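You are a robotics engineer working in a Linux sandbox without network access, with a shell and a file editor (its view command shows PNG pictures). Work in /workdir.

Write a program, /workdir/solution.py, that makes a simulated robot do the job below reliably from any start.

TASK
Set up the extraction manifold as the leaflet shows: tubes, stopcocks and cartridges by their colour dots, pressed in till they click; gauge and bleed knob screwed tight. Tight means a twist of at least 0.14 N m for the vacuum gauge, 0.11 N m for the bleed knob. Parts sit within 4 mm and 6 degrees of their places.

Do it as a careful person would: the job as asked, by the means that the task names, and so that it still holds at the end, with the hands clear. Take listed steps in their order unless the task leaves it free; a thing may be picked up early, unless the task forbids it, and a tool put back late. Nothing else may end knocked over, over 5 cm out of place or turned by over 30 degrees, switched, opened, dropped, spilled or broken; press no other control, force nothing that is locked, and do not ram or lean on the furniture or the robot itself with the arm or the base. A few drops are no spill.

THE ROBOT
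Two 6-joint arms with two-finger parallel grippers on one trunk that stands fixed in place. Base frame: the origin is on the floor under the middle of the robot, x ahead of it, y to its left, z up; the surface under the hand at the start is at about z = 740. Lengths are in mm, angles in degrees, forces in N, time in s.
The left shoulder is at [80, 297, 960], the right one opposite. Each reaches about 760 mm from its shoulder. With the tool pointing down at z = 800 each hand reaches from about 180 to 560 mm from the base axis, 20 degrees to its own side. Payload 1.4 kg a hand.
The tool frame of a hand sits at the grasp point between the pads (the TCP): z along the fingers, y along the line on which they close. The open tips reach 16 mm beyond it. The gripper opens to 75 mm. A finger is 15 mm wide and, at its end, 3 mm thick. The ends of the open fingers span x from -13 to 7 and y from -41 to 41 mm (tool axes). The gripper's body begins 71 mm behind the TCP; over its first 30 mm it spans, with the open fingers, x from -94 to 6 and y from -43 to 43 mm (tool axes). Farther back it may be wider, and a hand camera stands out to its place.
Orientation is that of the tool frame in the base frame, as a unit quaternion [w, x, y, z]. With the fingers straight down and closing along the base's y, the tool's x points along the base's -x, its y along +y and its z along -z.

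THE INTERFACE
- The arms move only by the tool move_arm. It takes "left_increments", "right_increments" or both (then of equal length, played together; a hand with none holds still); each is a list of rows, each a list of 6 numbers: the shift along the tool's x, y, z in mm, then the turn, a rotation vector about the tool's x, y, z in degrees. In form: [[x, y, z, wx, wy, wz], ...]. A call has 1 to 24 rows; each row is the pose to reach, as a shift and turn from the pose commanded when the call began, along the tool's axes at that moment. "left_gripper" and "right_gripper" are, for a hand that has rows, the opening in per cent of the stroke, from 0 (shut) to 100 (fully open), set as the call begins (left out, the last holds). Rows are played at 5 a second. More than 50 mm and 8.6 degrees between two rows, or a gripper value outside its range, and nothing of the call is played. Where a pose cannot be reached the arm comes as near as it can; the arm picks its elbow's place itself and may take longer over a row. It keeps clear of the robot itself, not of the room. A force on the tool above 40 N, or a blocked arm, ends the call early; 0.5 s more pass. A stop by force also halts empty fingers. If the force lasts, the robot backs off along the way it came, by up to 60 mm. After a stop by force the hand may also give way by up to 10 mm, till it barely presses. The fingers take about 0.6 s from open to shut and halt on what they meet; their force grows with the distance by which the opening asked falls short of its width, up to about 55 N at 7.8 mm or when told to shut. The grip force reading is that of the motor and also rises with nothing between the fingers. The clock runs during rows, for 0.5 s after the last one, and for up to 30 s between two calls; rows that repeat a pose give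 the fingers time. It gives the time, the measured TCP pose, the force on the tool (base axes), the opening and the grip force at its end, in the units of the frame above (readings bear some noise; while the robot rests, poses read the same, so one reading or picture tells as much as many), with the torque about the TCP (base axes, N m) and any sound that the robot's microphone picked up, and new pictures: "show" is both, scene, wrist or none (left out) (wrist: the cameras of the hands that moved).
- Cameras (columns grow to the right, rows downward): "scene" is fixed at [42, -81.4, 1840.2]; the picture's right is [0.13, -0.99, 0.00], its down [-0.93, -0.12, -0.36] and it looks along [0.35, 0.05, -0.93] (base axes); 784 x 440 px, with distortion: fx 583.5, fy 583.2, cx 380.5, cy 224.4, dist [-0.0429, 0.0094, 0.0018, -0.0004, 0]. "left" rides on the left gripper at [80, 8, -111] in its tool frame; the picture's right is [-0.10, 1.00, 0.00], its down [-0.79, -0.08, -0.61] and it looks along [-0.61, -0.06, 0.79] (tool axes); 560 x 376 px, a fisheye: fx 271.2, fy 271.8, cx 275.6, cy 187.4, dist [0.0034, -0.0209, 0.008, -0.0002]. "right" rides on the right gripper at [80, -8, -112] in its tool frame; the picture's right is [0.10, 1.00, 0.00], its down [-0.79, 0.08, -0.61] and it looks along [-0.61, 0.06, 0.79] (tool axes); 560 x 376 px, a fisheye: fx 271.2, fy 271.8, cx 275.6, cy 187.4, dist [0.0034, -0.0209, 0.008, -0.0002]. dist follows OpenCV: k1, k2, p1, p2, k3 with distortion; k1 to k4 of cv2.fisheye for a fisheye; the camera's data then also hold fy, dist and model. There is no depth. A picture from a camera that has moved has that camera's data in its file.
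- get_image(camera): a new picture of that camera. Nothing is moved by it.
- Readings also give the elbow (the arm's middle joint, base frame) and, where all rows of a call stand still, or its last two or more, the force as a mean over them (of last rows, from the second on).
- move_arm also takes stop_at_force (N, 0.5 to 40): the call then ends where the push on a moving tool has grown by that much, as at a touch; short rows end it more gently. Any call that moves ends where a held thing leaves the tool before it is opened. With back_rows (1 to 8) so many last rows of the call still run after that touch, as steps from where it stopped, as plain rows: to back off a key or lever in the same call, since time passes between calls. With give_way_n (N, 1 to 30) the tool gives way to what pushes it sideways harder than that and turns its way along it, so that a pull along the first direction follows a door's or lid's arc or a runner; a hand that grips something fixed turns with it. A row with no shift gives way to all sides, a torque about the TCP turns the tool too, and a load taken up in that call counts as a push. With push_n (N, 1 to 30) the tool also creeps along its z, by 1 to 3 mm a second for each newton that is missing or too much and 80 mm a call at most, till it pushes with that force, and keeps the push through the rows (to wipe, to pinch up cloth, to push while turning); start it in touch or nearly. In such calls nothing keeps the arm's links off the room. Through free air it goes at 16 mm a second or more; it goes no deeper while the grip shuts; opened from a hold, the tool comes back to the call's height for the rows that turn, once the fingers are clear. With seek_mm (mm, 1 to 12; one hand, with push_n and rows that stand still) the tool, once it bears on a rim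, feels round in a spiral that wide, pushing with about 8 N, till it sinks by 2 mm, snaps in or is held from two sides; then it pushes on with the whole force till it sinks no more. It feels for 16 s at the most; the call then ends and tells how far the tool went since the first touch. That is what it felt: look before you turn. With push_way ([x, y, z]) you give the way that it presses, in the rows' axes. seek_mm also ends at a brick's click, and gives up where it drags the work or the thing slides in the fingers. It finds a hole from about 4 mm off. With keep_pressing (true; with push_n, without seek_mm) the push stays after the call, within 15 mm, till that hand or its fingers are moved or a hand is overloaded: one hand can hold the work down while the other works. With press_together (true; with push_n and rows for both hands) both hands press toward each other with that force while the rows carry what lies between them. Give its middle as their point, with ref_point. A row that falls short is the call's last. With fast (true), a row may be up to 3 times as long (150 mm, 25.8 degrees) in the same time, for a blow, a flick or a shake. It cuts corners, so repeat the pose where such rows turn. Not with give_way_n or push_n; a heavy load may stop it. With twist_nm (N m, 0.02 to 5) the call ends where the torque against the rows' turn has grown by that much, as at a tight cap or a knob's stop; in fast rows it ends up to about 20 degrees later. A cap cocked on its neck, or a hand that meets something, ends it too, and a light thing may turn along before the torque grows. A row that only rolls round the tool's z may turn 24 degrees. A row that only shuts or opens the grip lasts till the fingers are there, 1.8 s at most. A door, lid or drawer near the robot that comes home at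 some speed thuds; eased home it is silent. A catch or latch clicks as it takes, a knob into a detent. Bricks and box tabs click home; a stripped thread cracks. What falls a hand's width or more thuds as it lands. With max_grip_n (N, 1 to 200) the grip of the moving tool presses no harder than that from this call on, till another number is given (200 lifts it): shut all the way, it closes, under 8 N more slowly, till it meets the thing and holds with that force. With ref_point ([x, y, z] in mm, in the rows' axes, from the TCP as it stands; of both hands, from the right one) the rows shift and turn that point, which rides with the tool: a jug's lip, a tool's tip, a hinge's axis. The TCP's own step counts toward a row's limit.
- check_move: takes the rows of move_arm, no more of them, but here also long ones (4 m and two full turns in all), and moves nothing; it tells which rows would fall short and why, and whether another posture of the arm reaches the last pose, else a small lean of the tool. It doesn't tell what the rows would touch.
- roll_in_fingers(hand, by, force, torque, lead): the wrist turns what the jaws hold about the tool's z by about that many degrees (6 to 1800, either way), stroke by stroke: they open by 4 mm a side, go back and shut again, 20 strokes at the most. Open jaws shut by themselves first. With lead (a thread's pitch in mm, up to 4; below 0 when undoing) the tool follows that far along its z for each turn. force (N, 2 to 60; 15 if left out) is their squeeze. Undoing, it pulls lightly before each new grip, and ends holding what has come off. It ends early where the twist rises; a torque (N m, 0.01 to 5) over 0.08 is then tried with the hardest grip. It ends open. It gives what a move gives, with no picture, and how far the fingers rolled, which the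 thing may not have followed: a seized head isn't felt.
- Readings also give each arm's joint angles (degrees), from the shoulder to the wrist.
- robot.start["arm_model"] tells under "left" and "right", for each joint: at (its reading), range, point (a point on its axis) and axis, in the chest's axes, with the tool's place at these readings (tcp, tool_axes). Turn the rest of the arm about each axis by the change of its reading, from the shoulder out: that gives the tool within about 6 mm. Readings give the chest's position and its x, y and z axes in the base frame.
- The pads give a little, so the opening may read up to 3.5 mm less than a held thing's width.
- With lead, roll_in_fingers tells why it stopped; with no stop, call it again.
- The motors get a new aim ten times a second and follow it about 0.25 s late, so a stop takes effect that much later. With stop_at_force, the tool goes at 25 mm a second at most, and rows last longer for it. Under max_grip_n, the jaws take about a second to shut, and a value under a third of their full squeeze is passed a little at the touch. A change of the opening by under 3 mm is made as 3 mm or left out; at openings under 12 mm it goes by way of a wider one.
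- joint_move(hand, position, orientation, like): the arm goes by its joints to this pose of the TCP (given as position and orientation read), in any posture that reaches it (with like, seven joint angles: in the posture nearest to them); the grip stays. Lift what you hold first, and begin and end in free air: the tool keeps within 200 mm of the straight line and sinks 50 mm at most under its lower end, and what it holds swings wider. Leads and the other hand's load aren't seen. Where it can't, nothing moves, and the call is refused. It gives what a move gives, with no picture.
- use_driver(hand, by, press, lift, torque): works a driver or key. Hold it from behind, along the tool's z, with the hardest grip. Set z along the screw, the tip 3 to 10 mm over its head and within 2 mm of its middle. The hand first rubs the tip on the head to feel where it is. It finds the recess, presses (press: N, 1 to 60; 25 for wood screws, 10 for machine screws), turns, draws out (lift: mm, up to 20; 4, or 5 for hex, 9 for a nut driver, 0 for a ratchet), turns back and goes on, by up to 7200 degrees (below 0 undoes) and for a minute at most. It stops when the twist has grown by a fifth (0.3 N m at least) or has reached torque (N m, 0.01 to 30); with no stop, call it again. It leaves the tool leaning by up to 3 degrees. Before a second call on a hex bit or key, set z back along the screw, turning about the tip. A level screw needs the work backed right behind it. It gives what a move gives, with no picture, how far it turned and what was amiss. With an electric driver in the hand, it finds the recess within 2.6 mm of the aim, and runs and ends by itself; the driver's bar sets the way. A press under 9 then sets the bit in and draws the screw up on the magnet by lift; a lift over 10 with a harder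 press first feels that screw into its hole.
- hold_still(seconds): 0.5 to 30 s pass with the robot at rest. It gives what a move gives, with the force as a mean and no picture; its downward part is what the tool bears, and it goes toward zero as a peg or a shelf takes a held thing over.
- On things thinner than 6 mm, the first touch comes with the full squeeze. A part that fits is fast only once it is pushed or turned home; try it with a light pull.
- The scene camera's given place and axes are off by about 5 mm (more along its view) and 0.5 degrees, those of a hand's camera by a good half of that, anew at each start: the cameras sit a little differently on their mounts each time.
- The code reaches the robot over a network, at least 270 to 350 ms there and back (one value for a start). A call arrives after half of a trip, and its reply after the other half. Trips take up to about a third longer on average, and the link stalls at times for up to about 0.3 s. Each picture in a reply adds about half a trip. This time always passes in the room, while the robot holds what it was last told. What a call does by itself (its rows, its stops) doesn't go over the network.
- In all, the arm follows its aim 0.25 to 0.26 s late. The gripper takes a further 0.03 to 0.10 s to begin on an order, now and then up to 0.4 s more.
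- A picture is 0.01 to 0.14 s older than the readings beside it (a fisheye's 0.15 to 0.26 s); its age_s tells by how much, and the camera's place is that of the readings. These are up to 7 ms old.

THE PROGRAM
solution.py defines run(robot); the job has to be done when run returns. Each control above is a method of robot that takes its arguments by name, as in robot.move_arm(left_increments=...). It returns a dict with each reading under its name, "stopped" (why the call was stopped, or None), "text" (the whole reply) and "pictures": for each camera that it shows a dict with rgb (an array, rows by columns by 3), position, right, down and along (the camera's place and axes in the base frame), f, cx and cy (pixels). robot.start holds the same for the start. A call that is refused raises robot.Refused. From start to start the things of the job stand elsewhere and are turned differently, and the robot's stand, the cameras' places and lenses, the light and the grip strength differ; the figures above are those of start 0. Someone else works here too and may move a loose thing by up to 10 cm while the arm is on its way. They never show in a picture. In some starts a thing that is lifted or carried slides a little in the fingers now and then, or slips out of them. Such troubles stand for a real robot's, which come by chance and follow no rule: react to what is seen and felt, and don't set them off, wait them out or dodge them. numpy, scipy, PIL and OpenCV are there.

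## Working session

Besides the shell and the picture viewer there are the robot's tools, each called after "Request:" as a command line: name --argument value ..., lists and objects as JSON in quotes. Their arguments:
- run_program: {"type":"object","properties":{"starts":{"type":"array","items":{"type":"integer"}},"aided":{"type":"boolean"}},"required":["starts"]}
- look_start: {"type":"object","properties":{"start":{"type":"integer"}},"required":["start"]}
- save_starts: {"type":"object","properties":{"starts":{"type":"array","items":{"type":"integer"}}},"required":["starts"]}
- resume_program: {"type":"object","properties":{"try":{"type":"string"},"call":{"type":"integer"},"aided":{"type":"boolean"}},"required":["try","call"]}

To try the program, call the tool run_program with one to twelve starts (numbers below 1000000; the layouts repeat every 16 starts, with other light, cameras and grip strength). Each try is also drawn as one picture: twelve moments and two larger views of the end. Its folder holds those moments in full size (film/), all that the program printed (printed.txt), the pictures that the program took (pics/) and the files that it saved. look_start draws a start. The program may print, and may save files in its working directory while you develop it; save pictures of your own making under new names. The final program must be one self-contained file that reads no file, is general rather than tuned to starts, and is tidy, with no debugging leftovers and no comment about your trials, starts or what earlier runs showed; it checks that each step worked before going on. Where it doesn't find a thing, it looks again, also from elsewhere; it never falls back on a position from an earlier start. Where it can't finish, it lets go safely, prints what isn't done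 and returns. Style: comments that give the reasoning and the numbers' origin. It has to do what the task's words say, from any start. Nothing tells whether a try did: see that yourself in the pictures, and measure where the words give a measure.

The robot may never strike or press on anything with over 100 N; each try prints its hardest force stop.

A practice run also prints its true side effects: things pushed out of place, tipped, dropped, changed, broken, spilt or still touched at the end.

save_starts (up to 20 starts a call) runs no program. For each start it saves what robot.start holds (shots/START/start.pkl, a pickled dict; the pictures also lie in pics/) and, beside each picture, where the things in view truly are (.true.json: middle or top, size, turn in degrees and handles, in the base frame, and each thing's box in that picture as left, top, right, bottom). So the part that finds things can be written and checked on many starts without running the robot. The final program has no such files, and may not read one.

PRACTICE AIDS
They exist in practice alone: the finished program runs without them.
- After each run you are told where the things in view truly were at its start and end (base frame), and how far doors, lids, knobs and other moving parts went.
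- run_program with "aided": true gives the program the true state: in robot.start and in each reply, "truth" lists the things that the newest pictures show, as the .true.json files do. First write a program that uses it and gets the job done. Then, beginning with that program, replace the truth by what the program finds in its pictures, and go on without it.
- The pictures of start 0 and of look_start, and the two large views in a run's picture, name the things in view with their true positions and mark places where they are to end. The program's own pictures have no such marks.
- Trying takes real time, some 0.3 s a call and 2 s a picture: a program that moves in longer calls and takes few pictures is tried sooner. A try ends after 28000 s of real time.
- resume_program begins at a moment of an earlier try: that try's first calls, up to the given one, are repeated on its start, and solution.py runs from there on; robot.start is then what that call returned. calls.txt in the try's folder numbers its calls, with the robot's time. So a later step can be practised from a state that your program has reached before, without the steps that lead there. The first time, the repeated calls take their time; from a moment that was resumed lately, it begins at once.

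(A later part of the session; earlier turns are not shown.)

```bash
cd /workdir; ls; ls dev | head -150; wc -l src/*.py; cat dev/mk.sh; cat dev/ov.sh; cat dev/x9.py
```

```text
dev
pics
runs
shots
solution.py
src
src_023
src_024
src_026
src_027
src_030
start0
v
ba0.py
ba1.pkl
ba1.py
ba2.py
bag.py
bodyrows.pkl
cams4.pkl
ck.py
dr.sh
dry.py
ds.pkl
e1.py
e2.py
ed.py
err.pkl
ex1.py
ex2.py
ex3.py
ex4.py
full0.pkl
full1.pkl
full10.pkl
full11.pkl
full12.pkl
full13.pkl
full14.pkl
full15.pkl
full2.pkl
full3.pkl
full4.pkl
full5.pkl
full6.pkl
full7.pkl
full8.pkl
full9.pkl
harness.py
hv.py
inf12.pkl
inf3.pkl
inf33.pkl
inf34.pkl
inf36.pkl
inf38.pkl
inf39.pkl
inf41.pkl
inf42.pkl
inf43.pkl
inf46.pkl
inf5.pkl
kin.py
lay.py
lay0.pkl
lay1.pkl
lay10.pkl
lay11.pkl
lay12.pkl
lay13.pkl
lay14.pkl
lay15.pkl
lay2.pkl
lay3.pkl
lay4.pkl
lay5.pkl
lay6.pkl
lay7.pkl
lay8.pkl
lay9.pkl
lg.py
lib.py
lk.py
logrobot.py
m1.py
m2.py
mc.py
mc_cartridge.txt
mc_gauge.txt
mc_knob.txt
mc_lid.txt
mc_rack.txt
md.py
mk.sh
mo.py
o1.txt
o2.txt
obs0.pkl
obs1.pkl
ov.sh
p1.py
p10.py
p11.py
p2.py
p3.py
p4.py
pl.py
rec12.pkl
rec3.pkl
rec33.pkl
rec34.pkl
rec36.pkl
rec38.pkl
rec39.pkl
rec41.pkl
rec42.pkl
rec43.pkl
rec46.pkl
rec5.pkl
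rp.py
src_old1
st.sh
sub.py
sv.py
t1.py
t10.py
t100.py
t101.py
t102.py
t103.py
t104.py
t105.py
t11.py
t12.py
t13.py
t14.py
t15.py
t16.py
t17.py
t18.py
t19.py
t2.py
t20.py
t21.py
t22.py
t23.py
t24.py
t25.py
t26.py
t27.py
t3.py
t30.py
t31.py
t32.py
t33.py
t34.py
t35.py
t4.py
t40.py
t41.py
t42.py
t43.py
   103 src/a_base.py
   149 src/b_shapes.py
   175 src/b_things.py
   320 src/c_vision.py
   144 src/d_arm.py
    77 src/e_world.py
   454 src/f_plan.py
   277 src/g_belief.py
   380 src/h_scout.py
   245 src/i_hands.py
   167 src/j_job.py
  2491 total
#!/bin/bash
cd /workdir; cat src/*.py dev/harness.py dev/$1 > solution.py; python -m py_compile solution.py && rm -rf __pycache__
#!/bin/bash
# ov.sh run [pattern]
grep -E "${2:-TROUBLE|>> (drag|relocate)}" /workdir/runs/${1/_/_start}/trace.txt | sed -e 's/  */ /g' -e 's/\[ /[/g' -e 's/ [0-9]*s\]/]/' | cut -c1-${W:-150}
MAXT=20; MAXS=9000
```

```bash
cd /workdir/dev; for r in 033_1 033_15; do echo == $r; ./ov.sh $r | cut -c1-200 | head -60; done
```

```text
== 033_1
[355] >> relocate tank
[363] TROUBLE the tank was not seen where it had been
== 033_15
[232] TROUBLE the left arm falls short
```

```bash
cd /workdir; cat src/a_base.py src/d_arm.py src/e_world.py src/g_belief.py
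```

```text
"""Sets up the extraction manifold with two arms.

Every thing has a model: edges that the cameras match, and solids that the hands keep clear of.
A hand's picture gives the true place of that hand among the things, so each grip and each
insertion is aimed from a picture taken just before it. Lengths are in mm, angles in degrees.
"""
import contextlib
import functools
import itertools
from types import SimpleNamespace

import cv2
import numpy as np
from scipy.ndimage import maximum_filter, minimum_filter
from scipy.optimize import linear_sum_assignment
from scipy.sparse.csgraph import dijkstra
from scipy.spatial.transform import Rotation

BENCH = 740.0
HANDS = ('left', 'right')
EX, EY, EZ = np.eye(3)


class Trouble(Exception):
    """A step that did not work out."""


class Impasse(Trouble):
    """A step that will not work out by trying it again at once."""


# ---------------------------------------------------------------- poses

def turn(axis, angle):
    """Rotation matrix about the axis 0, 1 or 2. This and the next two also work on arrays."""
    c, s = np.cos(np.radians(angle)), np.sin(np.radians(angle))
    i, j = (axis + 1) % 3, (axis + 2) % 3
    matrix = np.zeros(np.shape(angle) + (3, 3))
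    matrix[..., axis, axis] = 1
    matrix[..., i, i] = matrix[..., j, j] = c
    matrix[..., i, j], matrix[..., j, i] = -s, s
    return matrix


def pose(place=(0, 0, 0), axes=np.eye(3)):
    matrix = np.zeros((np.shape(place)[:-1] or axes.shape[:-2]) + (4, 4))
    matrix[..., :3, :3], matrix[..., :3, 3], matrix[..., 3, 3] = axes, place, 1
    return matrix


def spun(axis, angle, place=(0, 0, 0)):
    return pose(place, turn(axis, angle))


def inverse(T):
    return pose(-T[:3, :3].T @ T[:3, 3], T[:3, :3].T)


def apply(T, points):
    return np.asarray(points, float) @ T[:3, :3].T + T[:3, 3]


def from_row(row):
    """Pose of a shift and a rotation vector, as in a row of move_arm."""
    return pose(row[:3], Rotation.from_rotvec(row[3:], degrees=True).as_matrix())


def to_row(T):
    return np.r_[T[:3, 3], Rotation.from_matrix(T[:3, :3]).as_rotvec(degrees=True)]


def nudged(T, row):
    """A pose shifted, and turned about its own origin, by a row in the base's axes."""
    return pose(T[:3, 3] + row[:3], from_row(row)[:3, :3] @ T[:3, :3])


def apart(A, B):
    """Distance and angle between two poses."""
    row = to_row(inverse(A) @ B)
    return np.linalg.norm(row[:3]), np.linalg.norm(row[3:])


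def unit(v):
    return v / (np.linalg.norm(v, axis=-1, keepdims=True) + 1e-12)


def heading(v):
    return np.degrees(np.arctan2(v[1], v[0]))


def angle_between(a, b):
    return np.degrees(np.arccos(np.clip(unit(a) @ unit(b), -1, 1)))


def raised(T, height):
    return pose((0, 0, height)) @ T


def tool_pose(place, azimuth, lean):
    """Fingers down, closing level, their tips swung forward by lean toward the azimuth."""
    return pose(place, turn(2, azimuth) @ turn(1, 180 - lean))


# ---------------------------------------------------------------- the arm and its shape

# Lengths and ranges as in robot.start['arm_model'], without the third joint, which is fixed.
SIDE = {'left': -1.0, 'right': 1.0}
UPPER_ARM, FOREARM, WRIST, HAND, OFFSET = 264.0, (245.0, 60.0), 74.0, 166.3, 44.0
RANGES = np.array([[-148, 173], [-88, 118], [2, 175], [-88, 88], [2, 178], [-118, 118]]) + (0.3, -0.3)
# Plans keep inside these: the elbow and the wrist's yaw stop short of the postures in which they lose
# a direction, and the roll short of its end by what its reading may be off.
LIMITS = np.array([[-148, 173], [-88, 118], [28, 175], [-88, 88], [12, 168], [-115, 115.0]])
STROKE, PAD_GIVE = 75.0, 4.0
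# How hard each joint pulls toward its aim, in N m a radian, from pressing on fixed things.
STIFFNESS = np.array([400, 400, 350, 15, 10, 10])
# The play of the first joint to either side, from pictures taken after moves in both directions.
PLAY = 0.13


def shoulder(hand):
    return np.array([60, -300 * SIDE[hand], 960])


def camera_place(hand):
    return np.array([84, -8 * SIDE[hand], -117])


def links(hand, joints):
    """The frame after each joint, and the tool's."""
    side = SIDE[hand]
    return list(itertools.accumulate([
        spun(2, side * joints[0], shoulder(hand)), spun(1, joints[1], (20, 0, 0)),
        spun(1, joints[2] - 90, (0, 0, UPPER_ARM)), spun(1, joints[3], (FOREARM[0], 0, FOREARM[1])),
        spun(2, side * (90 - joints[4]), (WRIST, 0, 0)), spun(0, side * joints[5]),
        spun(1, 90, (HAND, 0, -OFFSET))], np.matmul))


def posture(hand, T):
    """Joint angles for one tool pose or many, elbow up. Out of reach, the elbow comes out all but straight."""
    side = SIDE[hand]
    x, y, z = np.moveaxis(T[..., :3, 3] - HAND * T[..., :3, 2] - OFFSET * T[..., :3, 0] - shoulder(hand), -1, 0)
    swing = np.arctan2(y, x)
    axes = turn(2, -np.degrees(swing)) @ T[..., :3, :3]
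    yaw = np.arcsin(np.clip(axes[..., 1, 2], -1, 1))
    pitch = np.arctan2(-axes[..., 2, 2], axes[..., 0, 2])
    roll = np.arctan2(axes[..., 1, 0], axes[..., 1, 1])
    out, up = np.hypot(x, y) - 20 - WRIST * np.cos(pitch), z + WRIST * np.sin(pitch)
    fore = np.hypot(*FOREARM)
    bend = np.arccos(np.clip((out ** 2 + up ** 2 - UPPER_ARM ** 2 - fore ** 2) / (2 * UPPER_ARM * fore), -1, 0.99))
    lift = np.arctan2(out, up) - np.arctan2(fore * np.sin(bend), UPPER_ARM + fore * np.cos(bend))
    elbow = bend + np.arctan2(*FOREARM[::-1])
    angles = side * swing, lift, elbow, pitch - lift - elbow + np.pi / 2, np.pi / 2 - side * yaw, side * roll
    return np.degrees(np.stack(angles, -1))


def leeway(joints):
    """How far each joint is from the nearer end of its range."""
    return np.minimum(joints - LIMITS[:, 0], LIMITS[:, 1] - joints)


def joint_slopes(hand, joints):
    """How the tool shifts and turns, in its own axes, for a degree of each joint."""
    frames = links(hand, joints)
    axes = np.array([frame_[:3, k] for frame_, k in zip(frames, (2, 1, 1, 1, 2, 0))])
    axes[[0, 4, 5]] *= SIDE[hand] * np.array([[1], [-1], [1]])
    levers = frames[6][:3, 3] - np.array([frame_[:3, 3] for frame_ in frames[:6]])
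    return np.hstack([np.radians(np.cross(axes, levers)) @ frames[6][:3, :3], axes @ frames[6][:3, :3]]).T


def stretch(hand, joints, wrench):
    """How far beyond its angle each joint has to aim for a force and a torque (N mm) in the tool's axes."""
    return np.degrees(np.r_[np.degrees(wrench[:3]), wrench[3:]] @ joint_slopes(hand, joints) / 1000 / STIFFNESS)


def straining(hand, T, force, point):
    """The aim at which a tool that is held at T pushes with a force, given in the base's axes, on a point."""
    joints, force = posture(hand, T), T[:3, :3].T @ force
    return links(hand, joints + stretch(hand, joints, np.r_[force, np.cross(point, force)]))[6]


def within_a_row(step):
    """A row may be 50 mm and 8.6 degrees from the one before."""
    return step / max(1, np.linalg.norm(step[:3]) / 49, np.linalg.norm(step[3:]) / 8.4)


def finger_points():
    """The skin of a finger from its pad at y = 0, as the other hand's camera showed it: a wedge."""
    points = []
    for z in (16, 13, 10, 6, 2, -2, -7, -12, -18, -24, -30, -36, -43, -50, -56, -62):
        far = np.interp(z, (-62, -47, 16), (-94, -58, -7))
        thick = np.interp(z, (-46, -35, -24, -4, 16), (26, 19, 13, 6.5, 2.7))
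        xs = np.linspace(far, 7.5, int((7.5 - far) / (4 if z > -10 else 7)) + 2)
        points += [(x, y, z) for x in xs for y in (0, thick)]
        points += [(x, y, z) for x in (far, 7.5) for y in np.arange(5, thick - 2, 6)]
    return np.array(points)


def finger_outline():
    """The open fingers' outline as their own camera sees it: slanted back, outer side, tip."""
    edges = []
    for side in (1, -1):
        for start, end, inward, step in (((-8.9, 37.35, 12), (-41.4, 37.35, -36), EY, 3),
                                         ((8.4, 38.7, 12), (8.5, 43.5, -15), -EY, 2.5),
                                         ((8.5, 43.5, -15), (8.7, 55.7, -45), -EY, 2.5),
                                         ((5.6, 38.1, 16), (5.6, 39.4, 16), -EX - EZ, 1)):
            mirror = np.array([1, side, 1])
            edges.append(line(mirror * start, mirror * end, mirror * inward, -LIGHT, step, least=-1))
    return np.vstack(edges)


def box_points(x, y, z, step):
    axes = [np.linspace(low, high, int((high - low) / step) + 2) for low, high in (x, y, z)]
    points = np.stack(np.meshgrid(*axes), -1).reshape(-1, 3)
    return points[((points == points.min(0)) | (points == points.max(0))).any(1)]


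def balls(start, end, radius):
    count = int(np.linalg.norm(np.subtract(end, start)) / radius * 1.5) + 1
    return np.column_stack([np.linspace(start, end, count), np.full(count, radius)])


FINGER = finger_points()
BODY = box_points((-94, 6), (-43, 43), (-92, -62), 11)
# The forearm and the wrist's motors, in the frames of their links.
ARM_BALLS = {2: np.vstack([balls((0, 0, 0), (60, 0, 60), 50), balls((60, 0, 60), (245, 0, 60), 45)]),
             3: np.vstack([balls((10, 0, 0), (74, 0, 0), 42), balls((68, 0, 40), (68, 0, 72), 42)])}


def skin(solids):
    """Points on the surface of these solids, as balls without a radius."""
    parts = []
    for T, half, rounded in solids:
        points = box_points(*zip(-half, half), 12 if half.max() > 60 else 7)
        if rounded:
            points[:, :2] *= rounded / np.maximum(np.hypot(*points[:, :2].T), rounded)[:, None]
        parts.append(apply(T, points))
    return np.pad(np.vstack(parts), ((0, 0), (0, 1)))


@functools.cache
def hand_balls(hand, gap):
    """The hand as small and large balls; the small ones grow away from the tips, whose place is known best."""
    points = np.vstack([FINGER + (0, gap / 2, 0), FINGER * (1, -1, 1) - (0, gap / 2, 0), BODY])
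    camera = camera_place(hand)
    return (np.column_stack([points, np.clip((6 - points[:, 2]) * 0.04, 0, 4)]),
            np.vstack([balls((-OFFSET, 0, -110), (-OFFSET, 0, -180), 38), balls((-10, 0, -117), camera, 11),
                       balls(camera, camera, 26)]))
# ---------------------------------------------------------------- the bench

# Where things of this job can lie: within the arms' reach, short of the next bench's kit.
AREA = ((160, 900), (-740, 680))
# The bench top, and the robot's plate, mast and arm columns out to where check_move refuses a pose.
FURNITURE = [block((0, 1500), (-1500, 1500), (BENCH - 200, BENCH - 1)), block((-150, 174), (-424, 424), (790, 855)),
             block((-150, 40), (-70, 70), (855, 1600))] + [rod(71, 855, 1010, *shoulder(hand)[:2]) for hand in HANDS]


class World:
    """All things, where they are believed to be."""

    def __init__(self):
        for kind in ('tank', 'rack', 'lid', 'leaflet', 'tray', 'stand', 'gauge', 'knob', 'plug'):
            setattr(self, kind, Thing(kind))
        self.parts = {kind: [Thing(kind) for _ in COLOURS] for kind in TRAY_ROWS}
        self.things = [self.tank, self.rack, self.lid, self.leaflet, self.tray, self.stand, self.gauge,
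                       self.knob, self.plug] + sum(self.parts.values(), [])
        self.stocked = False
        self.borders, self.mishaps = None, []

    def placed(self, without=()):
        """Things with a known place; one that fell from a hand has none."""
        return [t for t in self.things if t.pose is not None and t.holder is None and t not in without
                and not (t.astray and t.pose[2, 3] > BENCH + 30)]

    def riders(self, thing):
        return [t for t in self.things if t.seat is thing]

    def put(self, thing, T):
        """Give a thing a new pose; what stands in it goes along."""
        for rider in self.riders(thing) if thing.pose is not None else ():
            rider.pose = T @ inverse(thing.pose) @ rider.pose
        thing.pose = T

    def obstacles(self, without=(), more=()):
        return Solids(FURNITURE + [s for t in self.placed(without) for s in t.solids()] + list(more))

    def fallen(self):
        """The solids of things that fell from a hand, as high as they can have landed."""
        return [s for t in self.things if t.astray for s in t.solids(raised(t.pose, min(0, BENCH + TANK_RIM - t.pose[2, 3])))]

    def ground(self, area, thing):
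        """Points on which a thing may rest: the bench, and for one that fell also the large things."""
        points = np.stack(np.meshgrid(*[np.arange(*span, 4.0) for span in area], BENCH), -1).reshape(-1, 3)
        if thing.astray:
            large = [t for t in self.placed([thing, self.leaflet]) if t.kind not in RESTS]
            points[:, 2] = Solids([s for t in large for s in t.solids(clear=False)]).top(points)
        return points

    def sunk(self, thing):
        """How far a thing reaches down into the tank."""
        points = apply(inverse(self.tank.pose), skin(thing.solids())[:, :3])
        return np.max(TANK_RIM - points[(np.abs(points[:, :2]) < (111, 38)).all(1), 2], initial=0)

    def bad_luck(self, poses):
        """A cost for tool poses like those in which something went wrong, so that a new try differs."""
        return sum(4 * (np.linalg.norm((poses - T)[..., :3, 3], axis=-1) < 50)
                   * (np.linalg.norm((poses - T)[..., :3, :3], axis=(-2, -1)) < 0.5) for T in self.mishaps)

    def mark_borders(self):
        solids = Solids([s for t in self.placed() for s in t.solids()])
        self.borders = solids.low.min(0)[:2], solids.high.max(0)[:2]

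    def screens(self, without=(), more=()):
        return Solids(FURNITURE[1:] + [s for t in self.placed(without) for s in t.solids(clear=False)] + list(more))

    def edges(self, thing, without=()):
        """A thing's own edges, with those of the parts in it where these stand in plain view."""
        if thing is self.tray and not self.riders(thing):
            filled = [moved(pose((x, y, z)), Thing(kind).edges) for kind, (y, z, _) in TRAY_ROWS.items()
                      for x in TRAY_X[:5]]
            return np.vstack([thing.edges] + [edges[edges[:, 2] > 45] for edges in filled] * (not self.stocked))
        if thing.kind in ('stopcock', 'plug'):
            return np.vstack([luer_outline(), thing.edges[thing.edges[:, TINT].max(1) > 0]])
        riders = [r for r in self.riders(thing) if r not in without and thing in (self.tray, self.lid)]
        return np.vstack([thing.edges] + [moved(inverse(thing.pose) @ r.pose, r.edges) for r in riders])


# ---------------------------------------------------------------- where the hands truly are

class Belief:
    """A Kalman filter over the errors of the arms' readings and of the things' places.

    An arm's error is a row in its tool frame, and the sum of many small causes. The mean and the
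    spread of each are those that pictures of fixed things showed.
    """
    CAUSES = np.array(
        # A part that holds only near the posture of the last picture.
        [(0, 0.6)] * 3 + [(0, 0.08)] * 3
        # Offsets of the joints.
        + [(0, 0.8), (0, 0.4), (0, 0.4), (0, 2.3), (0, 1.6), (0, 2.0)]
        # The hand's weight bends the shoulder and two joints of the wrist, and takes up the play of these two.
        + [(0.14, 0.06), (0.35, 0.2), (0.35, 0.4), (0.13, 0.1), (0.13, 0.1)]
        # The shoulder sits a little off and leans back, and each link sits a little off on the one before.
        + [(0, 4), (0, 4), (-2.2, 4), (0, 0.2), (-0.97, 0.45), (0, 0.1)] + ([(0, 0.7)] * 3 + [(0, 0.11)] * 3) * 7)
    MASS_CENTRE = np.array([-OFFSET, 0, -130])

    def __init__(self, world):
        self.world = world
        self.anchors = dict.fromkeys(HANDS, np.zeros(6))
        sizes = [len(self.CAUSES)] * 2 + [6] * len(world.things)
        ends = np.cumsum(sizes)
        self.slots = {key: np.arange(end - size, end) for key, size, end in zip([*HANDS, *world.things], sizes, ends)}
        self.mean, self.covariance = np.zeros(ends[-1]), np.eye(ends[-1])
        for hand in HANDS:
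            self.mean[self.slots[hand]] = np.divide(*self.CAUSES.T)

    def nearness(self, hand, joints):
        return np.exp(-0.5 * (np.linalg.norm(joints - self.anchors[hand]) / 30) ** 2)

    def terms(self, hand, joints):
        """What each cause, at the size of its spread, does to the tool at these joints."""
        frames, slopes = links(hand, joints), joint_slopes(hand, joints)
        down = -frames[6][2, :3]
        weight = np.r_[np.degrees(down), np.cross(self.MASS_CENTRE, down)] @ slopes / 100
        columns = [np.eye(6) * self.nearness(hand, joints), slopes, (slopes * weight)[:, [1, 3, 4]],
                   (slopes * np.tanh(10 * weight))[:, 3:5]]
        for T in inverse(frames[6]) @ np.array([pose(shoulder(hand))] + frames):
            axes = T[:3, :3]
            columns.append(np.block([[axes, np.radians(np.cross(T[:3, 3], axes.T)).T], [0 * axes, axes]]))
        return np.hstack(columns) * self.CAUSES[:, 1]

    def error(self, hand, joints):
        return from_row(self.terms(hand, joints) @ self.mean[self.slots[hand]])

    def spread(self, key, joints=None):
        """The spread of a thing's row, or of a hand's at these joints."""
        terms = np.eye(6) if joints is None else self.terms(key, joints)
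        return np.sqrt(np.diag(terms @ self.covariance[np.ix_(self.slots[key], self.slots[key])] @ terms.T))

    def loosen(self, key, spread, kept=1.0):
        """Add doubt to a thing's place, or to the local part of a hand's; keep a share of the old."""
        slot = self.slots[key][:6]
        self.mean[slot] *= kept
        self.covariance[slot] *= kept
        self.covariance[:, slot] *= kept
        self.covariance[slot, slot] += np.square(spread)

    def arrive(self, hand, joints):
        """Move the local part to a new posture; friction renews a little of it even in the same."""
        kept = 0.8 * self.nearness(hand, joints)
        self.loosen(hand, np.sqrt(1 - kept ** 2), kept)
        self.anchors[hand] = joints

    def learn(self, hand, joints, fit, seen):
        """Take in what a fit says about the hand and the things seen, each with its number in it."""
        numbers = [0, *seen.values()]
        cells = np.concatenate([6 * k + np.arange(6) for k in numbers])
        spreads = np.concatenate([fit.spreads[k] for k in numbers])
        # Taking the fit's own prior out again leaves what the picture alone has told.
        certainty = np.linalg.inv(fit.covariance[np.ix_(cells, cells)])
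        pull, certainty = certainty @ fit.rows.ravel()[cells], certainty - np.eye(len(cells))
        terms = np.zeros((len(cells), len(self.mean)))
        terms[:6, self.slots[hand]] = self.terms(hand, joints)
        for row, thing in enumerate(seen, 1):
            terms[6 * row + np.arange(6), self.slots[thing]] = 1
        terms /= spreads[:, None]
        cross = self.covariance @ terms.T
        gain = cross @ np.linalg.inv(np.eye(len(cells)) + certainty @ terms @ cross)
        self.mean += gain @ pull
        self.covariance -= gain @ certainty @ cross.T
        self.covariance = (self.covariance + self.covariance.T) / 2
        for thing in self.world.placed():
            if thing.seat is None:
                self.world.put(thing, nudged(thing.pose, self.mean[self.slots[thing]] * (1, 1, 1, 1, 1, not thing.is_round())))
            self.mean[self.slots[thing]] = 0


class View:
    """A hand's picture with the readings that belong to it."""

    def __init__(self, arm, data):
        self.arm, self.data, self.gap = arm, data, arm.gap
        arm.sense(Picture(data).place @ inverse(arm.given_mount))
        self.read, self.joints = arm.trailing(arm.lag) @ arm.read, arm.joints
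        self.load, self.hold = arm.load, arm.hold

    @functools.lru_cache(maxsize=2)
    def picture(self):
        picture, view = Picture(self.data), inverse(self.arm.mount)
        for front, side in itertools.product((False, True), (1, -1)):
            finger = (FINGER + (0, self.gap / 2, 0))[(FINGER[:, 0] > 7) | (not front)] * (1, side, 1)
            for part in (finger[finger[:, 2] > -31], finger[finger[:, 2] < -29]):
                picture.hide(apply(view, part), front)
        picture.hide(apply(view, BODY), True)
        return picture

    def tool(self):
        return self.read @ self.arm.belief.error(self.arm.hand, self.joints)

    def camera(self):
        return self.tool() @ self.arm.mount


class Arm:
    """One arm, moved by true poses: what the belief knows of its error is allowed for."""

    def __init__(self, robot, hand, belief):
        self.robot, self.hand, self.belief = robot, hand, belief
        self.load = self.hold = self.grasp = self.width = self.span = None
        self.refuge, self.heard, self.joints, self.lag = 0.0, '', np.zeros(6), 0.0
        self.note(robot.start)
        self.aim = self.read
        self.mount = self.given_mount = inverse(self.read) @ Picture(robot.start['pictures'][hand]).place

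    def sense(self, read):
        """Take in a reading of the pose. No weight loads the first joint, so the arm trails its motor by its play."""
        joints = posture(self.hand, read)
        self.read, self.joints, self.lag = read, joints, np.clip(self.lag + joints[0] - self.joints[0], -PLAY, PLAY)

    def trailing(self, lag):
        return spun(2, -SIDE[self.hand] * lag, shoulder(self.hand)) @ pose(-shoulder(self.hand))

    def note(self, reply):
        quaternion = np.roll(reply[self.hand + '_orientation'], -1)
        self.sense(pose(reply[self.hand + '_position'], Rotation.from_quat(quaternion).as_matrix()))
        self.gap = reply[self.hand + '_finger_gap']
        self.force = np.array(reply[self.hand + '_wrist_force'])
        self.torque = np.array(reply[self.hand + '_ft_torque'])
        self.stopped, self.text = reply.get('stopped'), reply.get('text', '')
        self.heard += self.text.partition('heard')[2]

    def place(self):
        return self.trailing(self.lag) @ self.read @ self.belief.error(self.hand, self.joints)

    def view(self):
        return View(self, self.robot.get_image(camera=self.hand)['pictures'][self.hand])

    def calibrate(self, views):
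        """Find the camera's place on the hand from the open fingers, the one sharp thing in a mean."""
        picture = Picture({**views[0].data, 'rgb': np.mean([view.data['rgb'] for view in views], 0)})
        fit = Fit(picture, pose(), self.given_mount, [0] * 6)
        if fit.add(finger_outline(), pose(), [2.5, 2.5, 3, 0.3, 0.3, 0.3], held=True):
            self.mount = inverse(fit.view(1))

    def play(self, rows, opening=None, **options):
        """One call of move_arm; False if it was stopped. `aim` keeps count of the commanded pose."""
        if opening is not None:
            options[self.hand + '_gripper'] = float(np.clip(100 * opening / STROKE, 0, 100))
        try:
            self.note(self.robot.move_arm(**{self.hand + '_increments': np.round(rows, 3).tolist()}, **options))
        except self.robot.Refused as refusal:
            raise Trouble(f'a move was refused: {refusal}') from refusal
        short = 'out of reach' in self.text
        if short or self.stopped and 'stop_at_force' not in options:
            self.aim = self.read
        else:
            # A touch leaves the aim on the rows' line, as far as the tool got.
            way, got = rows[-1][:3], to_row(inverse(self.aim) @ self.read)[:3]
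            self.aim = self.aim @ from_row(rows[-1] * (np.clip(way @ got / (way @ way + 1e-6), 0, 1) if self.stopped else 1))
        if self.load and self.gap < self.width - PAD_GIVE:
            raise Trouble(f'the {self.lose().name} slipped out')
        if short:
            raise Trouble(f'the {self.hand} arm falls short')
        return not self.stopped

    def follow(self, poses, trust=1.0, wait=False, **options):
        """Go through true poses; False if stopped.

        Friction leaves the hand about 1 mm behind its aim. Going on the same way the lag stays, so
        the rows count from the reading (trust 1); going to and fro they count from the aim (0).
        """
        self.aim = self.aim @ from_row(trust * to_row(inverse(self.aim) @ self.read))
        for first in range(0, len(poses), 23):
            # A first row that stands still lasts until the fingers are there.
            joints, lag, last = self.joints - self.lag * np.eye(6)[0], self.lag, np.zeros(6)
            rows = [last] * (wait and not first)
            for T in poses[first:first + 23]:
                swing = joints[0]
                for _ in range(2):
                    joints = np.clip(posture(self.hand, T @ inverse(self.belief.error(self.hand, joints))), *RANGES.T)
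                # To swing the arm at all, its motor first has to cross the play.
                lag = np.clip(lag + 4 * (joints[0] - swing), -PLAY, PLAY)
                step = to_row(inverse(self.aim @ from_row(last)) @ self.trailing(-lag) @ links(self.hand, joints)[6])
                last = to_row(from_row(last) @ from_row(within_a_row(step)))
                rows.append(last)
            if not self.play(rows, **options):
                return False
        return True

    def line(self, T, step=8.0, **options):
        start = self.place()
        row = to_row(inverse(start) @ T)
        count = int(max(np.linalg.norm(row[:3]), 3 * np.linalg.norm(row[3:])) / step) + 1
        return self.follow([start @ from_row(row * (k + 1) / count) for k in range(count)], **options)

    def swing(self, end, **options):
        """A straight move of the joints that starts and ends softly."""
        start = posture(self.hand, self.place())
        length, angle = sweep(self.hand, start, end)
        count = int(max(length / 26, angle / 5)) + 3
        shares = (1 - np.cos(np.pi * np.arange(1, count + 1) / count)) / 2
        if not self.follow([links(self.hand, start + (end - start) * share)[6] for share in shares], 0.4, **options):
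            raise Trouble(f'the {self.hand} arm was stopped on its way')

    def grip(self, opening, **options):
        self.play(np.zeros((1, 6)), opening, **options)

    def relax(self):
        """Take off what the hand still presses with."""
        if apart(self.aim, self.read)[0] > 2:
            self.follow([self.place()] * int(apart(self.aim, self.read)[1] / 8 + 1), 0)

    def bear(self, force):
        """One step toward pushing the held thing straight down with a force; False if it was stopped.

        The wrist is far softer than the shoulder, so a plain move down would lever the thing sideways.
        Instead each joint makes up most of what its torque lacks for an upright force at the thing's foot.
        """
        back, joints = self.read[:3, :3].T, posture(self.hand, self.aim)
        wanted = force * back @ EZ
        lack = np.r_[back @ self.force - wanted, 1000 * back @ self.torque - np.cross(self.hold[:3, 3], wanted)]
        joints = np.clip(joints + 0.8 * stretch(self.hand, self.joints, lack), *RANGES.T)
        # An aim 120 mm or 25 degrees from the hand counts as a blocked arm, and the robot drops it.
        excess = max(1, *np.divide(apart(self.read, links(self.hand, joints)[6]), (114, 23.5)))
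        joints = self.joints + (joints - self.joints) / excess
        return self.play([within_a_row(to_row(inverse(self.aim) @ links(self.hand, joints)[6]))] * 2)

    def press(self, most, rim=np.inf):
        """Press the held thing down, harder by steps and one more after it has snapped, and ease off. True if it has.

        It is given up on if three light pushes have not got its foot below the height `rim`.
        """
        start, self.heard = (self.place() @ self.hold)[:3, 3], ''
        for force in range(8, most + 1, 3):
            snapped, stopped = 'snap' in self.heard, not self.bear(force)
            # The links bend, so the readings sink by 0.3 to 0.8 mm a newton; more means that it has slid off.
            foot = (self.place() @ self.hold)[:3, 3]
            slid = np.hypot(*(foot - start)[:2]) > 7 + 0.35 * force or start[2] - foot[2] > 10 + 0.8 * force
            if snapped or stopped or slid or force > 11 and foot[2] + 0.3 * self.force[2] > rim:
                break
        for _ in range(6):
            if self.force[2] > 3:
                self.bear(max(self.force[2] - 14, -2))
        return 'snap' in self.heard

    def take(self, thing, hold, width, span):
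        """Note that a thing is in the hand: its pose there, its width between the pads and at its widest."""
        self.load, self.hold, self.grasp, self.width, self.span = thing, hold, hold, width, span
        thing.holder, thing.seat, thing.vouched = self, None, False

    def lose(self):
        """Note that the held thing is no longer in the hand."""
        thing, self.load = self.load, None
        thing.pose, thing.holder, thing.astray = self.place() @ self.hold, None, True
        return thing

    def withdraw(self):
        """Straight up to the height at which the last travel ended, which is in free air."""
        rise, self.refuge = self.refuge - self.place()[2, 3], 0.0
        if rise > 5:
            self.relax()
            self.line(raised(self.place(), rise))
```

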